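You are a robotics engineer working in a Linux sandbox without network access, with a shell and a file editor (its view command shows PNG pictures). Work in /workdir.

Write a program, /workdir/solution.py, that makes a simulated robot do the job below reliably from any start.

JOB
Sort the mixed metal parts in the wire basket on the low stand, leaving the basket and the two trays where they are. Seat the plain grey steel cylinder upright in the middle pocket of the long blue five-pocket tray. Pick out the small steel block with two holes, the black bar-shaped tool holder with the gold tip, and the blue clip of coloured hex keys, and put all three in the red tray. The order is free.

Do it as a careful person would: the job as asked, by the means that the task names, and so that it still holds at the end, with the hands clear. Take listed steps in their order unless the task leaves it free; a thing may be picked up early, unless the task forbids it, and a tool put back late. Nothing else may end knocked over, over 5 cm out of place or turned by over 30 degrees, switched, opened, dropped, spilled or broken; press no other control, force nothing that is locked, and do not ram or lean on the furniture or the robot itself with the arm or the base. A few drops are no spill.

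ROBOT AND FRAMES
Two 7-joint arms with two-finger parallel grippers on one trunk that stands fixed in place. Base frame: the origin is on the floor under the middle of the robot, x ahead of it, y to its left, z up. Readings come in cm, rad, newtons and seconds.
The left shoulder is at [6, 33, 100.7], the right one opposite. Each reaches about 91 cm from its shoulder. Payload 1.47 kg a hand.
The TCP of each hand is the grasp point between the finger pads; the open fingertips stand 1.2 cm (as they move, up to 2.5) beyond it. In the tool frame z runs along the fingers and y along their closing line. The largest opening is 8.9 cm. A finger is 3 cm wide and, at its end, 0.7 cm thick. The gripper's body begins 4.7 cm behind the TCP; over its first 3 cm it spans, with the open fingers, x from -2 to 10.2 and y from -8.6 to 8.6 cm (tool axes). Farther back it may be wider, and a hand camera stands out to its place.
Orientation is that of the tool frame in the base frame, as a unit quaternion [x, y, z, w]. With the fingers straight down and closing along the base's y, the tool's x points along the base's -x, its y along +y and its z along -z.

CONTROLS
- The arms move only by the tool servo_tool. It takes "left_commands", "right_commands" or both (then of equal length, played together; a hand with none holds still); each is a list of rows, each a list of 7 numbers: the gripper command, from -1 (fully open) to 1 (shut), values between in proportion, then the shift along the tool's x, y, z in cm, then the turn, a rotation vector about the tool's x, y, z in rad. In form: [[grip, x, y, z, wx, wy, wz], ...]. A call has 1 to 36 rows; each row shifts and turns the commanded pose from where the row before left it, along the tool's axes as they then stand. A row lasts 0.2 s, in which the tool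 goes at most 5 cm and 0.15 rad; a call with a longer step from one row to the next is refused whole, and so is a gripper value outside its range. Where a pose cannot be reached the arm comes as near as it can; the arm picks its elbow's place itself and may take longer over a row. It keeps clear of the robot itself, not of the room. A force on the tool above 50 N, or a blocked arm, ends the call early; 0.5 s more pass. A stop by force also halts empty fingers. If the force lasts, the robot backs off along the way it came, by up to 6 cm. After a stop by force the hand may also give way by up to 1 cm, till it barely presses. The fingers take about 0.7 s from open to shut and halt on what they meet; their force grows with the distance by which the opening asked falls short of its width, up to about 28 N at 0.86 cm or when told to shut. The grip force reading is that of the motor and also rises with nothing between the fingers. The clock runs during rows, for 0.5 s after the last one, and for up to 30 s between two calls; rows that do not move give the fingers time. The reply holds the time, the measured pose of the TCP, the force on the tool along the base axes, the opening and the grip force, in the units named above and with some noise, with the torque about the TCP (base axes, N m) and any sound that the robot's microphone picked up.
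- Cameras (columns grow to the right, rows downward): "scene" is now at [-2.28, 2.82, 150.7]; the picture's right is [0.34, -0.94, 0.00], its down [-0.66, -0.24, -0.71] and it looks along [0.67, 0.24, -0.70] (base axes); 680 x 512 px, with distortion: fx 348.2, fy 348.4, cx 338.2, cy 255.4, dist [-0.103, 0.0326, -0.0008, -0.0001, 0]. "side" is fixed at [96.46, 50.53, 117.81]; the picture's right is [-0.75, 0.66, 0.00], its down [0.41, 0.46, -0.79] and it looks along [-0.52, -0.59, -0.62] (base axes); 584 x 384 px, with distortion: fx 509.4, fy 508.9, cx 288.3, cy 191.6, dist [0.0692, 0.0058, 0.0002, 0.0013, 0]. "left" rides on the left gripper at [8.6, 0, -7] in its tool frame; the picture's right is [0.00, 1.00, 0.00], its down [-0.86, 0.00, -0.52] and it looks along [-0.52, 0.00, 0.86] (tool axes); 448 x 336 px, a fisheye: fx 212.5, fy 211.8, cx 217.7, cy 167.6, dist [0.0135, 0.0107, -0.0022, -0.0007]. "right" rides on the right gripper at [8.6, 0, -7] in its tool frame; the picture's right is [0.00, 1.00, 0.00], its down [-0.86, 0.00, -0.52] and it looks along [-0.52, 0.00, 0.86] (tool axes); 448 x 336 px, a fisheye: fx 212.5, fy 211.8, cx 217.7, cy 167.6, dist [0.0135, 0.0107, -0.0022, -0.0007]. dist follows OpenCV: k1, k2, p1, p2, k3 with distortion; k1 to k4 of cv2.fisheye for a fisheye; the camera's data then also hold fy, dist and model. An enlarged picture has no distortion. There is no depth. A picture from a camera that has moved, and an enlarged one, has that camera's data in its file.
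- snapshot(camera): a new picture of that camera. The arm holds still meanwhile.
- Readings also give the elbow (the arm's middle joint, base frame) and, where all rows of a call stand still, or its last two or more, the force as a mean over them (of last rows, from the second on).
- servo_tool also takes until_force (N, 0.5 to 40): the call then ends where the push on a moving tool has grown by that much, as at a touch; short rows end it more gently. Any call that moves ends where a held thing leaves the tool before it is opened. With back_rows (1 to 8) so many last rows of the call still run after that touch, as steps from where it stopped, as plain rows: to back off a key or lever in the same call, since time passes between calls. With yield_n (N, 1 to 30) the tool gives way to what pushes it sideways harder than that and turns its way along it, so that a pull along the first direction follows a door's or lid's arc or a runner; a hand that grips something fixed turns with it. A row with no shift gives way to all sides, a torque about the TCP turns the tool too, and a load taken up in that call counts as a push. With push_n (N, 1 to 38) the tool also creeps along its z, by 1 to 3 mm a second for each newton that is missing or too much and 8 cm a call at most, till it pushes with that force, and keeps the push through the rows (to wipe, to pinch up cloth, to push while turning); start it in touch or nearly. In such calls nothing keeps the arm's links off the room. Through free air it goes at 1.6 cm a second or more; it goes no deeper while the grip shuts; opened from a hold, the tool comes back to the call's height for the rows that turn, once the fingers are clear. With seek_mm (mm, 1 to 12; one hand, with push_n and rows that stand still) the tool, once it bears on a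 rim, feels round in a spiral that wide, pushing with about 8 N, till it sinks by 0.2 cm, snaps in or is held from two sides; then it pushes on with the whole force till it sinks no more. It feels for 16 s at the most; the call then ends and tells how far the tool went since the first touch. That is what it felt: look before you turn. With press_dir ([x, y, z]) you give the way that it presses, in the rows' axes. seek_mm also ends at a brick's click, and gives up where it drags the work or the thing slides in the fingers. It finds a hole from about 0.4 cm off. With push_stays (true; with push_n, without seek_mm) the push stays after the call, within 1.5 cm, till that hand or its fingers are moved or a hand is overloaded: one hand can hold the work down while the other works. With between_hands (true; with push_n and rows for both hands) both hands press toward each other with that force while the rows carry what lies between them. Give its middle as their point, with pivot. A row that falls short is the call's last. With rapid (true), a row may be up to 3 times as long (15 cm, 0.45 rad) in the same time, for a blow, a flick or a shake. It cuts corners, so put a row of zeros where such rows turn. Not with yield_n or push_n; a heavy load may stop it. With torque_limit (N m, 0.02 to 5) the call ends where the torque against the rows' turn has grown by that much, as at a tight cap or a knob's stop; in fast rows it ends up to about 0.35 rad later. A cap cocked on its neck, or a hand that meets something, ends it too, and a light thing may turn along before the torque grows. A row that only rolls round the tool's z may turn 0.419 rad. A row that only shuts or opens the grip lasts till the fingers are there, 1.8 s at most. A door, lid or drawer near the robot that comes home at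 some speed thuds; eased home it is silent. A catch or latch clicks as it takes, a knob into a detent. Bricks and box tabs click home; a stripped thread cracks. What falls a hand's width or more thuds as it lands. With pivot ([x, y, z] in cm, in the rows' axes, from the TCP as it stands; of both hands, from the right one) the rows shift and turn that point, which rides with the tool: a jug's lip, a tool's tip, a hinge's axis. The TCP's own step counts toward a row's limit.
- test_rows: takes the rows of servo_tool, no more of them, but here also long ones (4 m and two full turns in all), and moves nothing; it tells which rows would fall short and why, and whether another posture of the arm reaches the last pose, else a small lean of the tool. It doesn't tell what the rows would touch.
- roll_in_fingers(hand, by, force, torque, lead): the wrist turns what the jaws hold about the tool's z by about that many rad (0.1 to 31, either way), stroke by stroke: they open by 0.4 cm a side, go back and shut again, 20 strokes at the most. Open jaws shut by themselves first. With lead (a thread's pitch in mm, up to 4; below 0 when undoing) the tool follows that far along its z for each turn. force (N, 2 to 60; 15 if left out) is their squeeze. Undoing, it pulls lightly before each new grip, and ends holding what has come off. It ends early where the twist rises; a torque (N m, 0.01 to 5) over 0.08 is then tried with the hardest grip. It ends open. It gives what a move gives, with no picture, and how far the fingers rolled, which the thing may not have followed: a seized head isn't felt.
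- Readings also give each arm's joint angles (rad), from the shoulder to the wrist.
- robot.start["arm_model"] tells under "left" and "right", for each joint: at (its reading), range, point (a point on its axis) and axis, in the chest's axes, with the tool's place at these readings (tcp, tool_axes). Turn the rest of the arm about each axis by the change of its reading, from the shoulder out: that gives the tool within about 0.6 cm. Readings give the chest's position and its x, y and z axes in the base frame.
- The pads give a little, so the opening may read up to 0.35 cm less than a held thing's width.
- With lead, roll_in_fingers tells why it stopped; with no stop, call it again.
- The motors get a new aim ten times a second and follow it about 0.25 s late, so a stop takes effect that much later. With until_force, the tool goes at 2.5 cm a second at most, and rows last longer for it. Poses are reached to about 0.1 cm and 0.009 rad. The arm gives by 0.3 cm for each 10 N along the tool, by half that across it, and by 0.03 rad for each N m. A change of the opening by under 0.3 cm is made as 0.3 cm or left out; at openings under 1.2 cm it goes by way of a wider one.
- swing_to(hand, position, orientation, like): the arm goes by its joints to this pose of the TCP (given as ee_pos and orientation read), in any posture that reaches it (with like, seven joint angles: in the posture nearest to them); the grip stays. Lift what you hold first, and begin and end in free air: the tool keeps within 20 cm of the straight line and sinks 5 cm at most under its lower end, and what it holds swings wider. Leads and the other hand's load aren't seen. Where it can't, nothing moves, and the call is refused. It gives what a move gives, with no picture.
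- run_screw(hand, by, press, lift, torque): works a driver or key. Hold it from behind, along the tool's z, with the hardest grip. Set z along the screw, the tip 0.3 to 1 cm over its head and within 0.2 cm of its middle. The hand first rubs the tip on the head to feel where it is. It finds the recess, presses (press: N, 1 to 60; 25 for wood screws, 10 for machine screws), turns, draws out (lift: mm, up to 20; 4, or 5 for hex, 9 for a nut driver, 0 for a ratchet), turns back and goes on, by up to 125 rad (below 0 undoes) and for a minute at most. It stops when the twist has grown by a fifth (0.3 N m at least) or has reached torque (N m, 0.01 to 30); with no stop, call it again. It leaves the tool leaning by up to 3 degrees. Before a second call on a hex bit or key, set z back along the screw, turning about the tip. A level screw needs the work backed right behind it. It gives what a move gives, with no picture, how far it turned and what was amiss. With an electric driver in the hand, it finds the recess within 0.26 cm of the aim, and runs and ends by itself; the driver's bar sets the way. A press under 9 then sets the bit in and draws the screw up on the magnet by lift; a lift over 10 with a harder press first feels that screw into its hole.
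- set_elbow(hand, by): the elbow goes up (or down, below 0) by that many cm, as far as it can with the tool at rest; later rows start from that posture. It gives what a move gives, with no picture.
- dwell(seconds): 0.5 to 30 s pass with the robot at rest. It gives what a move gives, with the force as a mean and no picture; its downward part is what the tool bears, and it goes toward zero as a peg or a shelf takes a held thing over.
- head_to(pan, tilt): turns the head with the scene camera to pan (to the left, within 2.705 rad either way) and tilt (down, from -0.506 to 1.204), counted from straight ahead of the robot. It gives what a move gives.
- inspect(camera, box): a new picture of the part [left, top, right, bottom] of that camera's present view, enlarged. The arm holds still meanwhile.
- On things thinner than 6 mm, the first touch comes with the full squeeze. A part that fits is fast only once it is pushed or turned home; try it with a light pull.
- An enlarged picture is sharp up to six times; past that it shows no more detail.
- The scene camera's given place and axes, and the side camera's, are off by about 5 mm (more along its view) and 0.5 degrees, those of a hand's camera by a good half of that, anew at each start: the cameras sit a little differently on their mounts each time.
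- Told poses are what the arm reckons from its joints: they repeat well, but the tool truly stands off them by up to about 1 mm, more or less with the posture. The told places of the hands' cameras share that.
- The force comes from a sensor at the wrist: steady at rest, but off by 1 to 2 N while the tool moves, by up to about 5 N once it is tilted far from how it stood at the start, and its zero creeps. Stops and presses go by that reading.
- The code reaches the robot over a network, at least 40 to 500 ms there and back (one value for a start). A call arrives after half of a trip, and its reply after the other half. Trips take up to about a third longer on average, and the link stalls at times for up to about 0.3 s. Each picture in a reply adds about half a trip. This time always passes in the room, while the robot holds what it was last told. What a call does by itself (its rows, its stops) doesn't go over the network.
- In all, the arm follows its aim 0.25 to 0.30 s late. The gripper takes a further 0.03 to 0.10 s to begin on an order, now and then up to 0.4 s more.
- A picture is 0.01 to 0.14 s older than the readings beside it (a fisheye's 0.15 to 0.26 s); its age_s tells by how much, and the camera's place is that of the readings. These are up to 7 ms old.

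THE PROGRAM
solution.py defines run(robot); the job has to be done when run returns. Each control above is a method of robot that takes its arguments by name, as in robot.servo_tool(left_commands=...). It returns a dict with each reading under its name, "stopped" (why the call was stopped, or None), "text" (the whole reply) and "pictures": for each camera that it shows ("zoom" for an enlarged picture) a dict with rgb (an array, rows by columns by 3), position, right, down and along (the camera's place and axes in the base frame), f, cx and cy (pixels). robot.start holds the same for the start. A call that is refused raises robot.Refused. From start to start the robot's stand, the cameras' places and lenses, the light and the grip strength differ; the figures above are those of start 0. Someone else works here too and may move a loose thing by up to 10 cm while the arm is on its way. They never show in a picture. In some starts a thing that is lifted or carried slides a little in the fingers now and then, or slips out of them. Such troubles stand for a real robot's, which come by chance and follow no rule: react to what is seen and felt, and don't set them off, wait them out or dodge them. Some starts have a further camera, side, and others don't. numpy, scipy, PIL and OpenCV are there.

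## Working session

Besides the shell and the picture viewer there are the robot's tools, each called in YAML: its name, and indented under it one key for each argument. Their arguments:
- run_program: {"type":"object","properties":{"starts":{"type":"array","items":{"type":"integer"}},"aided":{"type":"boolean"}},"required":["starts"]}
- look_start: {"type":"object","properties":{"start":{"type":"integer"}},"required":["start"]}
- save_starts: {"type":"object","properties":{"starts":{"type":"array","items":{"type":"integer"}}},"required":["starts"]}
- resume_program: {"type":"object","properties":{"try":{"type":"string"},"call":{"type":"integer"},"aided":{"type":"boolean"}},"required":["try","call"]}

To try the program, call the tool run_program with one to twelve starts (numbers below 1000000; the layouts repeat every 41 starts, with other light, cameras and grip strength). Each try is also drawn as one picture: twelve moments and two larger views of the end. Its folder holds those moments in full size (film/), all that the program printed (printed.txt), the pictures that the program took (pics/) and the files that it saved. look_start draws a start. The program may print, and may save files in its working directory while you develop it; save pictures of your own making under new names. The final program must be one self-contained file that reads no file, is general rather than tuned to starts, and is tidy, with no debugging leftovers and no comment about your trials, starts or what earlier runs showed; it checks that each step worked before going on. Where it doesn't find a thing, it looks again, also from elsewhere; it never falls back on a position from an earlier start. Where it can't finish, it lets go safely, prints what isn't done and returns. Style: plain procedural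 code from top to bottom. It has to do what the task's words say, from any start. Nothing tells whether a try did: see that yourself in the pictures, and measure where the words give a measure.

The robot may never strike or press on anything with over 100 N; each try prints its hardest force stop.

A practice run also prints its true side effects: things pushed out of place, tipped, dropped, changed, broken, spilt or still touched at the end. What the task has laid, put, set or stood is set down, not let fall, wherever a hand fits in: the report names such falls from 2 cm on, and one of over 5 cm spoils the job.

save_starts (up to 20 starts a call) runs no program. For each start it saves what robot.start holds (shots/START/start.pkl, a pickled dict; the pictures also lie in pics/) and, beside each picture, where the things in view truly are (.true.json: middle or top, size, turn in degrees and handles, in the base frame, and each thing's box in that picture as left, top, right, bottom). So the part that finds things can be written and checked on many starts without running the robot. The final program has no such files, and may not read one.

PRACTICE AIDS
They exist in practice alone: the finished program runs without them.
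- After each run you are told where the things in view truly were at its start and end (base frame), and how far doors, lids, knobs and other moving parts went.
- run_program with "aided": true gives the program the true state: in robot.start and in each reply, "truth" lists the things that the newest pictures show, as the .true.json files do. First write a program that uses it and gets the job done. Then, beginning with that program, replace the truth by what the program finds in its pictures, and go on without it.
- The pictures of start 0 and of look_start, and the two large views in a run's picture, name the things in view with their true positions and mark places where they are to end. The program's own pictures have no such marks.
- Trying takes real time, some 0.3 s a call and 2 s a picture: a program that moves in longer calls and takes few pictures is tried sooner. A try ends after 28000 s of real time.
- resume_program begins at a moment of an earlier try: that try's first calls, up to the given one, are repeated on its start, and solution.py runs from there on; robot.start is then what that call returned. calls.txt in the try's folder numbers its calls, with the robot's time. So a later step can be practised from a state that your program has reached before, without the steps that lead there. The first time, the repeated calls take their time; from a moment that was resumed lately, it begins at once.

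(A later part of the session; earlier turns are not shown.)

```bash
cd /workdir; ls -la . src dev runs; wc -l src/* dev/*
```

```text
.:
total 88
drwxr-xr-x  9 agent agent  4096 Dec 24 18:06 .
drwxr-xr-x 22 root  root   4096 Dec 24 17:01 ..
drwxr-xr-x  2 agent agent  4096 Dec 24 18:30 dev
drwxr-xr-x  2 agent agent  4096 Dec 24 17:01 pics
drwxr-xr-x 15 agent agent  4096 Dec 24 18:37 runs
drwxr-xr-x 32 agent agent  4096 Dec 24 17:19 shots
-rw-r--r--  1 agent agent 44454 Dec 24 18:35 solution.py
drwxr-xr-x  2 agent agent  4096 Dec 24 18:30 src
drwxr-xr-x  3 agent agent  4096 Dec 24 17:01 start0
drwxr-xr-x  2 agent agent  4096 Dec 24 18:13 tmp

dev:
total 76
drwxr-xr-x 2 agent agent 4096 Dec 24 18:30 .
drwxr-xr-x 9 agent agent 4096 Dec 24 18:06 ..
-rw-r--r-- 1 agent agent  113 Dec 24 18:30 build_aided.sh
-rw-r--r-- 1 agent agent 2611 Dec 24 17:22 common.py
-rw-r--r-- 1 agent agent 1837 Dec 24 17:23 e1.py
-rw-r--r-- 1 agent agent 1612 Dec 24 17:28 e2.py
-rw-r--r-- 1 agent agent 4408 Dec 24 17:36 e3.py
-rw-r--r-- 1 agent agent 2361 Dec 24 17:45 e4.py
-rw-r--r-- 1 agent agent 3330 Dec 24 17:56 e5.py
-rw-r--r-- 1 agent agent 1530 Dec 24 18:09 e6.py
-rw-r--r-- 1 agent agent 1903 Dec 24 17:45 exp.py
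-rw-r--r-- 1 agent agent 1089 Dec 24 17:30 grid.py
-rw-r--r-- 1 agent agent  631 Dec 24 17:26 mont.py
-rw-r--r-- 1 agent agent 2103 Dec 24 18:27 offline.py
-rw-r--r-- 1 agent agent 5702 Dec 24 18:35 stub.py
-rw-r--r-- 1 agent agent  721 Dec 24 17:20 summ.py
-rw-r--r-- 1 agent agent 1682 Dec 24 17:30 tri.py

runs:
total 60
drwxr-xr-x 15 agent agent 4096 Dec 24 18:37 .
drwxr-xr-x  9 agent agent 4096 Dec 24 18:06 ..
drwxr-xr-x  4 agent agent 4096 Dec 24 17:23 003_start2
drwxr-xr-x  4 agent agent 4096 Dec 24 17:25 004_start2
drwxr-xr-x  4 agent agent 4096 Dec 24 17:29 005_start2
drwxr-xr-x  4 agent agent 4096 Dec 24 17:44 006_start0
drwxr-xr-x  4 agent agent 4096 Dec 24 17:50 007_start0
drwxr-xr-x  4 agent agent 4096 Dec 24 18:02 008_start0
drwxr-xr-x  4 agent agent 4096 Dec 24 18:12 009_start2
drwxr-xr-x  4 agent agent 4096 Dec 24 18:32 010_start2
drwxr-xr-x  4 agent agent 4096 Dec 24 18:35 011_start2
drwxr-xr-x  4 agent agent 4096 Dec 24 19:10 012_start2
drwxr-xr-x  4 agent agent 4096 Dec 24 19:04 012_start3
drwxr-xr-x  4 agent agent 4096 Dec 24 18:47 012_start4
drwxr-xr-x  4 agent agent 4096 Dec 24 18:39 012_start5

src:
total 56
drwxr-xr-x 2 agent agent  4096 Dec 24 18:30 .
drwxr-xr-x 9 agent agent  4096 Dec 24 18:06 ..
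-rw-r--r-- 1 agent agent  2569 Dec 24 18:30 a_head.py
-rw-r--r-- 1 agent agent  9415 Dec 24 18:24 b_geom.py
-rw-r--r-- 1 agent agent 13780 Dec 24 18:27 d_plan.py
-rw-r--r-- 1 agent agent  5502 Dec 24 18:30 e_move.py
-rw-r--r-- 1 agent agent  7486 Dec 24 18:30 g_task.py
   55 src/a_head.py
  211 src/b_geom.py
  255 src/d_plan.py
  120 src/e_move.py
  181 src/g_task.py
    1 dev/build_aided.sh
   54 dev/common.py
   38 dev/e1.py
   35 dev/e2.py
   80 dev/e3.py
   44 dev/e4.py
   57 dev/e5.py
   25 dev/e6.py
   31 dev/exp.py
   20 dev/grid.py
   10 dev/mont.py
   27 dev/offline.py
   88 dev/stub.py
   13 dev/summ.py
   32 dev/tri.py
 1377 total
```

```bash
cd /workdir; cat src/a_head.py src/b_geom.py
```

```text
"""Sort the parts in the wire basket: the cylinder into the middle pocket, the rest into the red tray.

Lengths are in cm and angles in rad. A pose is a 4 x 4 matrix in the base frame. Each thing's own
frame sits in its middle, with x along its length and z up when it lies or stands as usual.
"""
from itertools import product
from types import SimpleNamespace

import cv2
import numpy as np
from scipy.spatial.transform import Rotation

# ---------------------------------------------------------------- what is known about the things

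SIZE = {
    "keys": np.array([10.5, 3.6, 2.8]),
    "block": np.array([5.6, 2.6, 1.8]),
    "holder": np.array([12.0, 2.0, 2.0]),
    "cylinder": np.array([4.5, 4.5, 6.0]),
    "red": np.array([17.0, 9.0, 4.0]),
    "blue": np.array([25.6, 5.4, 1.6]),
}
WEIGHT = {"keys": 1.6, "block": 2.0, "holder": 3.7, "cylinder": 7.3}
WORDS = {"keys": "hex key clip", "block": "steel block", "holder": "tool holder",
         "cylinder": "steel cylinder", "red": "red tray", "blue": "pocket tray"}
PARTS = ("keys", "block", "holder", "cylinder")
WALL = 0.3                            # walls of both trays, and the red tray's floor
POCKET_FLOOR = 0.4
RIM = np.array([27.8, 17.5, 14.4])    # the basket's rim: half length, half width, height
RIM_RADIUS = 0.45
TRAY_SIDE = {"keys": 1, "block": -1}  # the red tray's wall that a part lies against

# ---------------------------------------------------------------- and about the robot

SHOULDER = {"left": np.array([6.0, 33.0, 100.7]), "right": np.array([6.0, -33.0, 100.7])}
UPPER_ARM, FOREARM = 29.76, 35.11     # shoulder to elbow, and elbow to wrist joint
FOREARM_KINK = 0.223                  # between the latter line and the forearm's axis
WRIST_BACK, WRIST_ASIDE = 24.67, 7.6  # the wrist joint behind the TCP and off the tool's axis
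WRIST_RADIUS = 3.9
FULL_OPENING = 8.9
PAD_HALF, FINGER = 1.55, 1.4           # half a pad's width, and a finger's thickness
TILTS = np.radians([-20, -10, 0, 8, 15, 19, 23, 27, 31, 35])
HOVER = 4.4                           # the height over a grasp from which the hand takes a last look
RISES = (0.0, HOVER / 2, HOVER)
RELEASE = 0.5                         # how much the fingers open to let go
TOUCH, BUMP = 2.0, 4.0                # the forces (N) that end a careful move and a low travel
PARK_HEIGHT = 92.0
ELBOW_UP = [0.0, -0.3, 0.0, 2.4, 0.0, 0.8, 0.0]
CORNERS = np.array(list(product((-1.0, 1.0), repeat=3)))
UP = np.array([0.0, 0.0, 1.0])


class Trouble(Exception):
    """A step did not work; the job looks again and starts that step anew."""


# ---------------------------------------------------------------- poses


def shift(x=0.0, y=0.0, z=0.0):
    pose = np.eye(4)
    pose[:3, 3] = x, y, z
    return pose


def turn(x=0.0, y=0.0, z=0.0):
    pose = np.eye(4)
    pose[:3, :3] = Rotation.from_rotvec([x, y, z]).as_matrix()
    return pose


def nudged(pose, step):
    """The pose shifted by step[:3] and turned about its own middle by step[3:], in base axes."""
    result = turn(*step[3:6]) @ pose
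    result[:3, 3] = pose[:3, 3] + step[:3]
    return result


def raised(poses, height):
    return shift(z=height) @ poses


def carried(pose, points):
    return np.asarray(points) @ pose[:3, :3].T + pose[:3, 3]


def heading(pose):
    return np.arctan2(pose[1, 0], pose[0, 0])


def lean(tilt):
    """The tool with its camera ahead and its fingers down, leaning forward by tilt."""
    return turn(y=-tilt) @ turn(x=np.pi)


def difference(start, end):
    """The shift and the rotation vector, in base axes, that lead from one pose to another."""
    return np.r_[end[:3, 3] - start[:3, 3], Rotation.from_matrix(end[:3, :3] @ start[:3, :3].T).as_rotvec()]


def between(start, end, step, swing):
    """Poses on the straight way to end, at most step cm and swing rad apart."""
    way = difference(start, end)
    count = int(max(1, np.ceil(np.linalg.norm(way[:3]) / step), np.ceil(np.linalg.norm(way[3:]) / swing)))
    return [nudged(start, way * (i + 1) / count) for i in range(count)]


def half_height(name, pose):
    """How far a thing in this pose reaches below its middle."""
    if name == "cylinder":
        return SIZE[name][2] / 2 * abs(pose[2, 2]) + SIZE[name][0] / 2 * np.hypot(pose[2, 0], pose[2, 1])
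    return np.abs(pose[2, :3]) @ SIZE[name] / 2


def lying_frames(name, pose):
    """The thing's frame renamed so that z is its most upward axis, with the sizes along the new axes.

    There is one for each way that x can point; the fingers close along y.
    """
    if name == "cylinder":
        axis = pose[:3, 2] * np.sign(pose[2, 2] + 1e-9)
        frame = pose.copy()
        if axis[2] > 0.7:
            across = np.cross(axis, [1.0, 0.0, 0.0])
            across /= np.linalg.norm(across)
            frame[:3, :3] = np.column_stack([np.cross(across, axis), across, axis])
            return [(frame @ turn(z=angle), SIZE[name]) for angle in np.radians(range(0, 360, 15))]
        across = np.cross(UP, axis) / np.linalg.norm(axis[:2])
        frame[:3, :3] = np.column_stack([axis, across, np.cross(axis, across)])
        return [(frame @ turn(z=angle), SIZE[name][::-1]) for angle in (0, np.pi)]
    top = np.argmax(np.abs(pose[2, :3]))
    frames = []
    for first, sign in product([k for k in range(3) if k != top], (1, -1)):
        x, z = pose[:3, first] * sign, pose[:3, top] * np.sign(pose[2, top])
        frame = pose.copy()
        frame[:3, :3] = np.column_stack([x, np.cross(z, x), z])
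        frames.append((frame, SIZE[name][[first, 3 - first - top, top]]))
    return frames


# ---------------------------------------------------------------- shapes as boxes, and gaps between them


def spans(*limits):
    """Middles and half sizes of boxes given as (x0, x1, y0, y1, z0, z1)."""
    limits = np.array(limits, float).reshape(-1, 3, 2)
    return limits.mean(2), np.abs(limits[:, :, 1] - limits[:, :, 0]) / 2


def fingertip(width):
    """How far the fingertips stand beyond the TCP; they swing back as they open."""
    return np.sqrt(5.47 ** 2 - (width / 2 - 0.75) ** 2) - 2.9


def hand_shape(width):
    tip, inner = fingertip(width), width / 2
    knuckle = np.interp(width, [0, 3.3, 5.6, 8.9], [5.3, 6.7, 7.7, 8.6])
    limits = []
    for s in (1, -1):
        limits += [(-PAD_HALF, PAD_HALF, s * inner, s * (inner + 0.7), tip - 4.1, tip),
                   (-0.85, 0.85, s * (inner + 0.7), s * (inner + 1.4), tip - 4.1, tip - 0.75),
                   (-1.4, 1.4, s * (inner + 0.3), s * (inner + 1.9), tip - 6.5, tip - 4.0),
                   (-1.0, 1.0, s * (inner + 1.5), s * (inner + 3.2), tip - 7.0, tip - 4.8),
                   (-0.7, 0.7, s * (inner + 3.0), s * knuckle, tip - 11.0, tip - 5.8)]
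    limits += [(-2.9, 2.9, -5.2, 5.2, -8, -4.7), (-3.35, 3.35, -5.2, 5.2, -12, -8),
               (-3.8, 3.8, -5.2, 5.2, -15.5, -12), (-3.8, 3.8, -5.4, 3.8, -21.5, -15.5),
               (-5.7, -3.3, -2.2, 2.2, -12, -8),
               (7.4, 10.9, -1.5, 1.5, -10.0, -6.7), (3.3, 8.0, -0.6, 0.6, -12.8, -9)]
    return spans(*limits)


def thing_boxes(name, pose):
    """A thing as a list of (pose, half size)."""
    half = SIZE[name] / 2
    if name == "cylinder":
        return [(pose @ turn(z=k * np.pi / 4), half * [1, np.tan(np.pi / 8), 1]) for k in range(4)]
    if name != "red":
        return [(pose, half)]
    x, y, z = half
    middles, halves = spans((-x, x, -y, y, -z, WALL - z), (-x, x, y - WALL, y, -z, z), (-x, x, -y, WALL - y, -z, z),
                            (x - WALL, x, -y, y, -z, z), (-x, WALL - x, -y, y, -z, z))
    return [(pose @ shift(*middle), size) for middle, size in zip(middles, halves)]


def basket_boxes(basket):
    """The basket's four walls, its handles, and the room taken by the bracket beside it."""
    x, y, z = RIM
    r = RIM_RADIUS
    limits = [(14, x + 10, -y - 9, -y - 3.6, z + 6.5, z + 12)]
    for s in (1, -1):
        limits += [(-x, x, s * (y - r), s * (y + r), 0, z + r - 0.15), (s * (x - r), s * (x + r), -y, y, 0, z + r),
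                   (s * x, s * (x + 1.7), -12, 12, z, z + 6.8)]
    return [(basket @ shift(*middle), size) for middle, size in zip(*spans(*limits))]


def surroundings(job, without=(), room=0.15):
    """Everything that hand and load must keep off, each box with the room to be left around it."""
    boxes = [(job.basket @ shift(z=-5), np.array([RIM[0], RIM[1], 5.0]), 0.2)]
    boxes += [(*box, 0.5) for box in basket_boxes(job.basket)]
    for name, pose in job.poses.items():
        if name not in without:
            boxes += [(*box, room) for box in thing_boxes(name, pose)]
    return boxes


def gaps(poses, shape, boxes):
    """For each pose of a shape, its least spare distance from the boxes (separating axes)."""
    poses = np.asarray(poses, np.float32).reshape(-1, 4, 4)
    middles, halves = (np.asarray(part, np.float32).reshape(-1, 3) for part in shape)
    least = np.full(len(poses), 9.0, np.float32)
    own_axes = np.broadcast_to(np.eye(3, dtype=np.float32), (len(poses), 3, 3))
    for pose, half, room in boxes:
        axes = pose[:3, :3].T.astype(np.float32) @ poses[:, :3, :3]
        offset = (pose[:3, 3].astype(np.float32) - poses[:, None, :3, 3]) @ poses[:, :3, :3]
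        mixed = np.cross(own_axes[:, :, None], axes[:, None]).reshape(-1, 9, 3)
        length = np.linalg.norm(mixed, axis=2, keepdims=True)
        lines = np.concatenate([own_axes, axes, np.where(length > 0.02, mixed / (length + 1e-9), axes[:, :1])], 1)
        extent = np.abs(lines @ axes.transpose(0, 2, 1)) @ half.astype(np.float32)
        apart = np.abs(lines @ offset.transpose(0, 2, 1) - lines @ middles.T) - np.abs(lines) @ halves.T
        least = np.minimum(least, (apart - extent[:, :, None]).max(1).min(1) - room)
    return least


def thing_gaps(name, poses, boxes):
    return np.min([gaps(poses @ pose, (np.zeros(3), half), boxes) for pose, half in thing_boxes(name, np.eye(4))], 0)


def unit(vectors):
    return vectors / (np.linalg.norm(vectors, axis=-1, keepdims=True) + 1e-9)


def spare_reach(hand, tools):
    """The reach left at each tool pose; below zero also where the wrist would twist or lean too far."""
    tools = np.reshape(tools, (-1, 4, 4))
    back = SHOULDER[hand] - tools[:, :3, 3] + WRIST_BACK * tools[:, :3, 2]
    along = np.sum(back * tools[:, :3, 2], 1)
    aside = np.linalg.norm(back - along[:, None] * tools[:, :3, 2], axis=1)
    spare = UPPER_ARM + FOREARM - 0.25 - np.hypot(along, aside - WRIST_ASIDE)
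    facing = np.sum(unit(tools[:, :2, 3] - SHOULDER[hand][:2]) * tools[:, :2, 0], 1)
    return np.where((facing > -0.55) & (tools[:, 2, 2] < -0.7), spare, -9.0)


def wrist_balls(hand, tools):
    """The middles of balls that fill the wrist at each tool pose, with the elbow up."""
    z = tools[:, :3, 2]
    joint = behind = tools[:, :3, 3] - WRIST_BACK * z
    for _ in range(3):
        back = SHOULDER[hand] - joint
        length = np.linalg.norm(back, axis=1, keepdims=True)
        bend = np.arccos(np.minimum((FOREARM ** 2 + length ** 2 - UPPER_ARM ** 2) / (2 * FOREARM * length), 1))
        slope = np.arcsin(back[:, 2:] / length) + bend + FOREARM_KINK
        forearm = unit(back * [1, 1, 0]) * np.cos(slope) + UP * np.sin(slope)
        hinge = unit(np.cross(z, forearm))
        joint = behind + WRIST_ASIDE * np.cross(hinge, z)
    return np.stack([behind + 4.2 * z, behind - 1.6 * z, joint + 3 * hinge, joint - hinge, joint - 5 * hinge,
                     joint - 4 * hinge + 6 * forearm, joint + 12 * forearm], 1)


def hand_gaps(job, hand, tools, width, boxes):
    """The spare room of the hand among the boxes, and of the round wrist by the basket's rim."""
    least = gaps(tools, hand_shape(width), boxes)
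    balls = wrist_balls(hand, np.reshape(tools, (-1, 4, 4)))
    for pose, half in basket_boxes(job.basket):
        outside = np.maximum(np.abs(carried(np.linalg.inv(pose), balls)) - half, 0)
        least = np.minimum(least, np.linalg.norm(outside, axis=2).min(1) - WRIST_RADIUS - 0.7)
    return least
```

```bash
cd /workdir; cat src/d_plan.py
```

```text
# ---------------------------------------------------------------- choosing grasps and places


def tightness(spare, enough):
    """A cost that grows from 0 to 1 as the spare room shrinks from enough to nothing."""
    return np.clip(1 - spare / enough, 0, 1) ** 2


def pad_depth(width, tilt):
    """How far the pads' lowest corner is below the TCP."""
    return fingertip(width) * np.cos(tilt) + PAD_HALF * abs(np.sin(tilt))


def hold_cost(name, size, tool):
    """How poorly the pads hold a thing, given the tool's pose in one of the thing's lying frames."""
    across, along = np.meshgrid(np.linspace(-1.45, 1.45, 15), fingertip(size[1]) - np.linspace(0.1, 4.0, 20))
    pad = carried(tool, np.column_stack([across.ravel(), 0 * across.ravel(), along.ravel()]))[:, [0, 2]]
    face, least = size[[0, 2]] / 2, 2.0
    if name == "cylinder":
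        face, least = np.where(face > 2.5, face, 0.3), 1.3
    patch = pad[np.all(np.abs(pad) <= face, axis=1)]
    area = len(patch) * 0.0425
    if area < least:
        return np.inf
    middle = patch.mean(0)
    twist = WEIGHT[name] * abs(middle[0]) / np.linalg.norm(patch - middle, axis=1).mean()
    return np.inf if twist > 18 else twist / 18 + (least / area) ** 2


def holds(name, pose, roll=0.0):
    """The ways in which the pads could take a thing in this pose, with the hand leaning sideways by roll.

    Each has its cost, the tool's pose, the width between the pads, and the thing's pose in the tool's frame.
    """
    found = []
    for frame, size in lying_frames(name, pose):
        if size[1] > 6:
            continue
        standing = size[2] > 5
        offsets = (-1.2, -0.6, 0.0) if name == "cylinder" and standing else np.arange(-size[0] / 2 - 1, 3, 0.4)
        lifts = (2.4, 3.0) if standing else (0.3, 0.8, 1.3)
        for tilt, offset, lift in product(TILTS, offsets, lifts):
            local = shift(offset, 0, lift + pad_depth(size[1], tilt) - size[2] / 2) @ lean(tilt)
            cost = hold_cost(name, size, local) + 0.3 * abs(tilt) + 4 * abs(roll) + (size[1] > size[0] + 0.1)
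            if np.isfinite(cost):
                tool = frame @ raised(turn(x=roll), abs(np.sin(roll)) * (size[1] / 2 + 1.2)) @ local
                found.append(SimpleNamespace(cost=cost, tool=tool, width=size[1],
                                             opening=size[1] + size[2] * abs(np.sin(roll)) * (name != "cylinder"),
                                             held=np.linalg.inv(frame @ local) @ pose))
    return found


def grasps(job, name, hand):
    """Those holds that this hand reaches and has room for, cheapest first, each with the opening to come with."""
    pose = job.poses[name]
    boxes = surroundings(job, without=[name]) + [(*box, -0.1) for box in thing_boxes(name, pose)]
    found = []
    for roll in (0.0, 0.2, -0.2, 0.4, -0.4):
        options = holds(name, pose, roll)
        tools = np.array([option.tool for option in options])
        reach = spare_reach(hand, tools)
        for play, opening in product((1.6, 0.7), {option.opening for option in options}):
            todo = np.flatnonzero((reach > 0) & [option.opening == opening for option in options])
            room = np.min([hand_gaps(job, hand, raised(tools[todo], rise), opening + spare, boxes)
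                           for rise, spare in [(0, 0.3), *product(RISES, [play])]], 0)
            for i, spare in zip(todo[room > 0], room[room > 0]):
                options[i].cost += tightness(reach[i], 1.5) + 0.5 * tightness(spare, 0.3) + 0.5 * (play < 1)
                options[i].play = play
                found.append(options[i])
                reach[i] = -1
        if len(found) > 10:
            break
    return sorted(found, key=lambda grasp: grasp.cost)


def tray_frame(job):
    """A frame on the red tray's floor, with x along the tray and away from the right shoulder."""
    frame = job.poses["red"] @ shift(z=WALL - SIZE["red"][2] / 2)
    if frame[:3, 0] @ (frame[:3, 3] - SHOULDER["right"]) < 0:
        frame = frame @ turn(z=np.pi)
    return frame


def resting_ways(name, pose):
    """Turns of a thing's own frame that lay it lengthwise along x, the same side up as now if it lies."""
    frames = [(frame, size) for frame, size in lying_frames(name, pose) if size[0] == SIZE[name].max()]
    if frames:
        return [(np.linalg.inv(frame) @ pose, size) for frame, size in frames]
    return [(turn(x=x) @ turn(z=z), SIZE[name]) for x, z in product((0, np.pi), repeat=2)]


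def tray_places(job, name):
    """Poses for a part in the red tray, with their costs and the height each is let go above its rest.

    The three parts only just fit side by side: the clip goes forward by one wall, the block back by the
    other, and the holder, nose first, between them. Lower places are always preferred.
    """
    frame, inside = tray_frame(job), SIZE["red"][:2] / 2 - WALL
    others = [(*box, 0.0) for other in PARTS if other != name for box in thing_boxes(other, job.poses[other])]
    side = TRAY_SIDE.get(name, 0)
    poses, costs, drops = [], [], []
    for way, size in resting_ways(name, job.poses[name]):
        length, across = inside[0] - size[0] / 2 - 0.4, inside[1] - size[1] / 2 - 1.9
        for pitch in np.radians([0] if side else [0, 4, 7, 10]):
            grid = np.array(list(product(np.linspace(-length, length, 26 if side else 12),
                                         np.linspace(-across, across, 5 if side else 37))))
            low = size[0] / 2 * np.sin(pitch) + size[2] / 2 * np.cos(pitch)
            level = np.array([frame @ shift(x, y, low) @ turn(y=pitch) @ way for x, y in grid])
            rest, spare = np.full(len(grid), 9.0), np.zeros(len(grid))
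            for height in np.arange(4.0, -0.01, -0.2):
                room = thing_gaps(name, raised(level, height), others)
                free = (room > -0.08) & ((rest <= height + 0.21) | (height > 3.99))
                rest[free], spare[free] = height, room[free]
            cost = 3 * rest + 6 * pitch - 3 * np.minimum(spare, 0.4)
            if side:
                cost += (2.0 if side > 0 else 0.4) * (length - side * grid[:, 0]) + 0.5 * (across - side * grid[:, 1])
            for drop in (0.0, 0.6, 1.2):
                poses += [raised(pose, height + drop) for pose, height in zip(level[rest < 5], rest[rest < 5])]
                costs += list(cost[rest < 5] + 2 * drop)
                drops += [drop] * np.sum(rest < 5)
    return np.array(poses), np.array(costs), np.array(drops)


def pocket_pose(job):
    """The cylinder's pose when it is seated in the middle pocket."""
    return job.poses["blue"] @ shift(z=POCKET_FLOOR + (SIZE["cylinder"][2] - SIZE["blue"][2]) / 2)


def final_places(job, name):
    if name != "cylinder":
        return tray_places(job, name)
    seat = shift(*pocket_pose(job)[:3, 3])
    poses = np.array([seat @ turn(z=z) @ turn(x=x) for z in np.radians(range(0, 360, 5)) for x in (0, np.pi)])
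    return poses, np.zeros(len(poses)), np.zeros(len(poses))


def floor_places(job, name):
    """Free places on the basket's floor for a part, the same side up as now."""
    ways = [turn(), turn(x=np.pi)] if name == "cylinder" else [resting_ways(name, job.poses[name])[0][0]]
    poses = []
    for way, z in product(ways, np.radians(range(0, 360, 30))):
        turned = shift(z=half_height(name, way)) @ turn(z=z) @ way
        poses += [job.basket @ shift(x, y) @ turned for x in np.arange(-22, 23, 1.5) for y in np.arange(-10.5, 11, 1.5)]
    poses = np.array(poses)
    room = thing_gaps(name, poses, surroundings(job, without=[name], room=0.8)[1:])
    inside_tray = np.all(np.abs((np.linalg.inv(job.poses["red"]) @ poses)[:, :2, 3]) < SIZE["red"][:2] / 2, axis=1)
    keep = (room > 0) & ~inside_tray
    away = np.linalg.norm(poses[keep, :2, 3] - job.poses[name][:2, 3], axis=1)
    return poses[keep], 0.03 * away + tightness(room[keep], 1.5), np.zeros(keep.sum())


def best_pairs(job, name, hand, options, places, count=1):
    """The cheapest pairs of a hold and a place at which the hand also reaches, fits and can open."""
    poses, place_costs, drops = places
    if not options or not len(poses):
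        return []
    boxes = surroundings(job, without=[name], room=0.1)
    pairs = []
    for g, grasp in enumerate(options):
        tools = poses @ np.linalg.inv(grasp.held)
        reach = spare_reach(hand, tools)
        swing = np.arccos(np.clip(tools[:, :3, 1] @ grasp.tool[:3, 1], -1, 1))
        cost = grasp.cost + place_costs + 0.7 * tightness(reach, 1.0) + 0.1 * swing
        pairs += [np.column_stack([cost, 0 * cost + g, np.arange(len(poses))])[reach > 0]]
    pairs = np.concatenate(pairs)
    pairs = pairs[np.argsort(pairs[:, 0])][:150000]
    to_tool = np.linalg.inv([option.held for option in options])
    found = []
    for start in range(0, len(pairs), 1500):
        if len(found) >= count and found[count - 1].cost < pairs[start, 0] + 0.2:
            break
        costs, g, p = pairs[start:start + 1500].T
        g, p = g.astype(int), p.astype(int)
        tools, widths = poses[p] @ to_tool[g], np.array([options[k].width for k in g])
        room = np.full(len(g), 9.0)
        for width, rise in product(set(widths), RISES):
            todo = (widths == width) & (room > 0)
            room[todo] = np.minimum(room[todo], hand_gaps(job, hand, raised(tools[todo], rise), width + RELEASE, boxes))
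        found += [SimpleNamespace(cost=costs[i] + tightness(room[i], 0.3), hand=hand, grasp=options[g[i]],
                                  tool=tools[i], pose=poses[p[i]], drop=drops[p[i]]) for i in np.flatnonzero(room > 0)]
        found.sort(key=lambda pair: pair.cost)
    return found[:count]


def relay_places(job, name, ideal):
    """Places on the basket's floor from which a part can be taken with one of the ideal holds."""
    poses, costs, drops = floor_places(job, name)
    onward = np.full(len(poses), np.inf)
    boxes = surroundings(job, without=[name])
    for pair in ideal[:3]:
        for flip in (turn(), turn(z=np.pi), turn(x=np.pi), turn(y=np.pi)):
            tools = poses @ flip @ np.linalg.inv(pair.grasp.held)
            reach = spare_reach(pair.hand, tools)
            todo = np.flatnonzero(reach > 0.5)
            room = np.min([hand_gaps(job, pair.hand, raised(tools[todo], rise), pair.grasp.width + 2.6, boxes)
                           for rise in (0.6, HOVER)], 0)
            cost = pair.cost - ideal[0].cost + tightness(reach[todo], 2.5) + tightness(room, 0.8)
            onward[todo] = np.minimum(onward[todo], np.where(room > 0, cost, np.inf))
    keep = np.isfinite(onward)
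    return poses[keep], (costs + onward)[keep], drops[keep]


def plan_part(job, name, tolerance):
    """The next move for a part: to its final place, or to a stop from which that can be done much better."""
    def cheapest(options, places, count=1):
        pairs = [pair for hand in SHOULDER for pair in best_pairs(job, name, hand, options[hand], places, count)]
        return sorted(pairs, key=lambda pair: pair.cost)

    options = {hand: grasps(job, name, hand) for hand in SHOULDER}
    places = final_places(job, name)
    direct = cheapest(options, places)
    ideal = cheapest(dict.fromkeys(SHOULDER, holds(name, job.poses[name])), places, 10)
    if direct and (not ideal or direct[0].cost < ideal[0].cost + tolerance):
        return direct[0], None
    stops = relay_places(job, name, ideal)
    relay = cheapest({hand: options[hand][:150] for hand in SHOULDER}, stops)
    if relay:
        return relay[0], stops
    if direct:
        return direct[0], None
    raise Trouble(f"there is no way to move the {WORDS[name]}")


def plan_slide(job, name):
    """How to slide a part that lies in the red tray over to its wall, to make room for the next one.

    The hand either closes on wall and part together, one finger outside, or pushes with shut fingers.
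    """
    side, frame = TRAY_SIDE[name], tray_frame(job)
    lying = np.linalg.inv(frame) @ job.poses[name]
    corners = carried(lying, CORNERS * SIZE[name] / 2)
    width = SIZE[name][np.abs(lying[1, :3]).argmax()]
    outside, far = SIZE["red"][1] / 2, (side * corners[:, 1]).min()
    span = outside - far + 0.8
    squeeze = (outside + 0.4 - span / 2, span), (outside - (width + WALL) / 2, width + WALL)
    push = (far - FINGER - 0.4, 0.0), (outside - WALL - width - FINGER + 0.15, 0.0)
    boxes, beside = surroundings(job, room=0.1), surroundings(job, without=["red", name], room=0.1)
    best = None
    for hand, way, tilt, x, lift in product(SHOULDER, (squeeze, push), TILTS, np.arange(-7, 7, 0.3), (0.3, 0.8, 1.3)):
        (first, wide), (last, narrow) = way
        tip = x + fingertip(narrow) * np.sin(tilt) + PAD_HALF * np.cos(tilt) * np.array([-1, 1])
        overlap = min(tip[1], corners[:, 0].max()) - max(tip[0], corners[:, 0].min())
        cost = 0.15 * abs(tip.mean() - lying[0, 3]) + 0.3 * (abs(tilt) + lift) - 0.5 * overlap + (way is push)
        if wide > FULL_OPENING or overlap < 1 or lift + 0.8 + 0.6 * (way is push) > corners[:, 2].max():
            continue
        start, end = (frame @ shift(x, side * y, lift + pad_depth(narrow, tilt)) @ lean(tilt) for y in (first, last))
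        reach = spare_reach(hand, [start, end]).min()
        if reach > 0 and (not best or cost < best.cost):
            room = min(hand_gaps(job, hand, [raised(start, rise) for rise in RISES], wide, boxes).min(),
                       hand_gaps(job, hand, [raised(end, rise) for rise in RISES], min(narrow + 0.8, wide), beside).min())
            cost += tightness(reach, 0.5) + tightness(room, 0.3)
            if room > 0 and (not best or cost < best.cost):
                best = SimpleNamespace(cost=cost, hand=hand, start=start, end=end, wide=wide, narrow=narrow)
    return best
```

```bash
cd /workdir; cat src/e_move.py dev/stub.py
```

```text
# ---------------------------------------------------------------- moving


def tool_pose(reading, hand):
    pose = shift(*reading[hand + "_ee_pos"])
    pose[:3, :3] = Rotation.from_quat(reading[hand + "_orientation"]).as_matrix()
    return pose


def grip_command(opening):
    return float(np.clip(1 - 2 * opening / FULL_OPENING, -1, 1))


def set_opening(job, hand, opening):
    """Open or close the fingers, and tell how far apart they are then."""
    job.opening[hand] = opening
    job.now = job.robot.servo_tool(**{hand + "_commands": [[grip_command(opening)] + [0.0] * 6] * 3})
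    return job.now[hand + "_width"]


def move(job, hand, way, guard=None, step=3.0, opening=None):
    """Go straight through the poses of the way, and tell whether the last one was reached.

    With a guard, the hand stops where it meets that force. With an opening, the fingers go there meanwhile.
    """
    poses = [job.aim[hand]]
    for goal in way:
        poses += between(poses[-1], goal, step, 0.12)
    openings = np.linspace(job.opening[hand], job.opening[hand] if opening is None else opening, len(poses))
    job.opening[hand] = openings[-1]
    rows = []
    for before, after, width in zip(poses, poses[1:] + poses[-1:], [*openings[1:], openings[-1]]):
        rows.append([grip_command(width), *map(float, difference(np.eye(4), np.linalg.inv(before) @ after))])
    for first in range(0, len(rows), 36):
        job.now = job.robot.servo_tool(**{hand + "_commands": rows[first:first + 36]},
                                       **({"until_force": guard} if guard else {}))
        if job.now["stopped"]:
            break
    error = difference(tool_pose(job.now, hand), way[-1])
    arrived = not job.now["stopped"] and np.linalg.norm(error[:3]) < 0.5 and np.linalg.norm(error[3:]) < 0.03
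    job.aim[hand] = way[-1] if arrived else tool_pose(job.now, hand)
    if job.load and job.load.hand == hand:
        job.poses[job.load.name] = job.aim[hand] @ job.load.held
        if abs(job.now[hand + "_width"] - job.load.width) > 0.5:
            raise Trouble(f"the {WORDS[job.load.name]} has slipped from the fingers")
    return arrived


def route(job, hand, goal):
    """The lowest way up, across and down that the arm reaches and that keeps hand and load clear."""
    start, load = job.aim[hand], job.load if job.load and job.load.hand == hand else None
    width = load.width if load else job.opening[hand]

    def clear(poses, room):
        boxes = surroundings(job, without=[load.name] if load else [], room=room)
        spare = min(spare_reach(hand, poses).min() + 0.2, hand_gaps(job, hand, poses, width, boxes).min() + 0.1)
        return spare > 0 and (not load or thing_gaps(load.name, poses @ load.held, boxes).min() > 0)

    for lift, inward, about in product(np.arange(0, 20), (0, 4, 8), (0, np.pi)):
        level = max(start[2, 3], goal[2, 3]) + lift
        first, last = raised(start, level - start[2, 3]), raised(goal, level - goal[2, 3])
        middle = nudged(first, difference(first, last) / 2)
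        middle = nudged(middle, np.r_[inward * unit(SHOULDER[hand] - middle[:3, 3]) * [1, 1, 0], 0, 0, about])
        across = [first] + between(first, middle, 1.5, 0.1) + between(middle, last, 1.5, 0.1)
        upright = [raised(end, rise) for end in (start, goal) for rise in np.arange(HOVER, level - end[2, 3], 1.5)]
        if clear(np.array(across), 0.9) and clear(np.array(upright + [first]), 0.0):
            return [first, middle, last, goal]
    raise Trouble(f"the {hand} hand finds no free way")


def travel(job, hand, goal):
    """Go to a pose by a free route, feeling the way wherever the hand is down among the things."""
    way = route(job, hand, goal)
    low = job.basket[2, 3] + 12
    if way[0][2, 3] < low:
        legs = [(way, BUMP)]
    elif goal[2, 3] < low:
        legs = [(way[:3] + [raised(goal, low - goal[2, 3])], None), ([goal], BUMP)]
    else:
        legs = [(way, None)]
    for leg, guard in legs:
        if not move(job, hand, leg, guard):
            raise Trouble(f"the {hand} hand was stopped on its way")


def rise(job, hand, height=HOVER):
    if not move(job, hand, [raised(job.aim[hand], height)], step=1.0):
        raise Trouble(f"the {hand} hand was stopped on its way up")


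def lower(job, hand, tool, beyond):
    """Go down to a pose, and up to so far beyond, until something is felt; tell how high above it that is."""
    if move(job, hand, [raised(tool, 0.6)], TOUCH, step=0.4):
        move(job, hand, [raised(tool, -beyond)], TOUCH, step=0.12)
    return job.aim[hand][2, 3] - tool[2, 3]


def parked(hand):
    return shift(42, SHOULDER[hand][1], PARK_HEIGHT) @ lean(0)


def ready_arms(job):
    """Lift both hands, draw them back out of the head's view, and turn their cameras ahead."""
    for hand in SHOULDER:
        rise(job, hand, max(PARK_HEIGHT - job.aim[hand][2, 3], 0))
    for hand in SHOULDER:
        move(job, hand, [shift(*(parked(hand) - job.aim[hand])[:3, 3]) @ job.aim[hand]])
        job.now = job.robot.swing_to(hand=hand, position=parked(hand)[:3, 3].tolist(), like=ELBOW_UP,
                                     orientation=Rotation.from_matrix(parked(hand)[:3, :3]).as_quat().tolist())
        job.aim[hand] = tool_pose(job.now, hand)


def use_hand(job, hand):
    """Only one hand is over the basket at a time."""
    if job.hand != hand:
        travel(job, job.hand, parked(job.hand))
        job.hand = hand
    if hand not in job.calibrated:
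        calibrate(job, hand)

# ---------------------------------------------------------------- DEV: truth instead of vision
import pickle, io
LOG=[]
TRUE={"hex key set":("keys",0),"spare chuck jaw":("block",-90),"turning tool holder":("holder",-90),"steel blank":("cylinder",0),"reject tray":("red",0),"pocket tray":("blue",0)}
def things(r):
    T=r['truth']; return T['things'] if isinstance(T,dict) else T
def true_poses(r):
    out={}
    for t in things(r):
        if t['name'] in TRUE:
            n,a=TRUE[t['name']]; P=shift(*t['centre'])@turn(z=np.radians(t['yaw']+a))
            if n=='holder': P=P@shift(-.1,0,-.15)
            out[n]=(P,t)
        if t['name']=='blue tray third pocket' and 'blue' not in out: out['blue']=(shift(*t['top'])@turn(z=np.radians(t['yaw']))@shift(z=.4),dict(t,tilt=0))
    return out
def camera_pose(picture):
    pose = shift(*picture["position"])
    pose[:3, :3] = np.column_stack([picture["right"], picture["down"], picture["along"]])
    return pose
def keep(job,tag,hand,r,key='zoom'):
    p=dict(r['pictures'][key]); p['rgb']=cv2.imencode('.png',p['rgb'])[1]
    LOG.append(dict(tag=tag,hand=hand,pic=p,truth=r.get('truth'),now={k:v for k,v in job.now.items() if k not in('pictures','truth','arm_model','text')},load=job.load and dict(vars(job.load)),poses=dict(job.poses)))
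    return r
def zoom(job, hand, points, tag):
    lens = job.robot.start["pictures"][hand]
    mount=np.linalg.inv(tool_pose(job.robot.start,hand))@camera_pose(lens)
    local = carried(np.linalg.inv(job.aim[hand] @ mount), points)
    angle = np.arctan2(np.linalg.norm(local[:, :2], axis=1), local[:, 2])
    pixels = [lens["cx"], lens["cy"]] + lens["f"] * angle[:, None] * unit(local[:, :2])
    frame = np.array(lens["rgb"].shape[1::-1])
    low, high = np.maximum(pixels.min(0), 0), np.minimum(pixels.max(0), frame)
    side = int(np.clip((high - low).max(), 100, 300))
    corner = np.clip((low + high - side) / 2, 0, frame - side).astype(int)
    return keep(job,tag,hand,job.robot.inspect(camera=hand, box=[*corner.tolist(), *(corner + side).tolist()]))
def uvz(job,P):
    L=np.linalg.inv(job.basket)@P; return f'(u{-L[0,3]:.1f} v{L[1,3]:.1f} z{L[2,3]:.1f} az{np.degrees(heading(P)):.0f} t{np.degrees(np.arcsin(P[2,0])):.0f})'
def note(job,name,plan,stops):
    print(f"t={job.now['time']} {name} {plan.hand} {'final' if stops is None else 'relay'} cost {plan.cost:.2f} pick",uvz(job,plan.grasp.tool),'place',uvz(job,plan.tool),'drop',plan.drop)
def update(job,r,skip=None):
    moved=[]
    for n,(P,t) in true_poses(r).items():
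        if n==skip: continue
        if n in job.poses and np.linalg.norm(job.poses[n][:3,3]-P[:3,3])>0.7: moved.append(n); print('   moved',n,uvz(job,job.poses[n]),'->',uvz(job,P),'tilt',t['tilt'])
        elif t['tilt']>3: print('   tilted',n,uvz(job,P),t['tilt'])
        if n=='cylinder' and n in job.poses: P[:3,:3]=job.poses[n][:3,:3]
        if n in job.poses and P[:3,0]@job.poses[n][:3,0]<0 and n!='holder': P=P@turn(z=np.pi)
        job.poses[n]=P
    return moved
def find_basket(job):
    job.now=job.robot.head_to(pan=0.0,tilt=0.9)
    r=keep(job,'head','scene',job.robot.snapshot(camera='scene'),'scene')
    keep(job,'headzoom','scene',job.robot.inspect(camera='scene',box=[190,130,470,340]))
    T={t['name']:t for t in things(job.robot.start)}; k=T['blue tray third pocket']['top']
    b=dict(centre=min(((66.96,3.07),(74.03,-4.0),(74.03,3.07),(70.495,-0.465)),key=lambda c:np.hypot(c[0]-k[0],c[1]-k[1])),yaw=135)
    job.basket=shift(b['centre'][0],b['centre'][1],53.8)@turn(z=np.radians(b['yaw']-180)); update(job,r)
def viewpoint(job,x):
    tool=job.basket@shift(x,-12,26)@turn(z=np.pi/2)@lean(np.radians(25))
    return tool
def calibrate(job,hand):
    set_opening(job,hand,FULL_OPENING); travel(job,hand,viewpoint(job,-5))
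    zoom(job,hand,carried(job.aim[hand],CORNERS*[2,5.6,2]),'fingers'); job.calibrated.add(hand)
def survey(job):
    hand=job.hand; use_hand(job,hand)
    for x in (2,-12):
        travel(job,hand,viewpoint(job,x))
        if x==2: set_opening(job,hand,FULL_OPENING)
        if len(LOG)<8: keep(job,'wide',hand,job.robot.snapshot(camera=hand),hand)
        for s in (1,-1):
            update(job,zoom(job,hand,carried(job.basket,CORNERS*[14.5,16,2]+[s*11.5,0,2]),'survey'))
    F=np.linalg.inv(tray_frame(job))
    print(f"t={job.now['time']} survey red",uvz(job,job.poses['red']),'blue',uvz(job,job.poses['blue']),'in tray',{n:(F@job.poses[n])[:3,3].round(1).tolist() for n in PARTS[:3] if is_placed(job,n)})
def around(job,name,margin): return carried(job.poses[name],CORNERS*(SIZE[name]/2+[margin,margin,0]))
def confirm(job,hand,name):
    if name in update(job,zoom(job,hand,around(job,name,2.5),'confirm '+name)): raise Trouble(name+' has been moved')
    print('    J',job.now[hand+'_joint angles'])
def look_at_load(job,beside=None):
    load=job.load; pts=around(job,load.name,1.5)
    if beside=='red': pts=np.r_[pts,around(job,'red',1)]
    if beside=='blue': pts=np.r_[pts,carried(job.poses['blue'],CORNERS*[9,3.5,1])]
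    r=zoom(job,load.hand,pts,'load '+load.name); update(job,r,load.name)
    T=true_poses(r)
    if load.name in T:
        P,t=T[load.name]; tool=tool_pose(job.now,load.hand)
        print('    in hand',load.name,(np.linalg.inv(tool)@P)[:3,3].round(2),'planned',load.held[:3,3].round(2),'tilt',t['tilt'],'F',job.now[load.hand+'_force'],'J',job.now[load.hand+'_joint angles'])
        load.held=load.held.copy(); load.held[:3,3]=(np.linalg.inv(tool)@P)[:3,3]
def finish(job):
    pickle.dump(dict(log=LOG,start={k:v for k,v in job.robot.start.items() if k!='pictures'},lens={k:{a:b for a,b in v.items() if a!='rgb'} for k,v in job.robot.start['pictures'].items()}),open('log.pkl','wb'))
```

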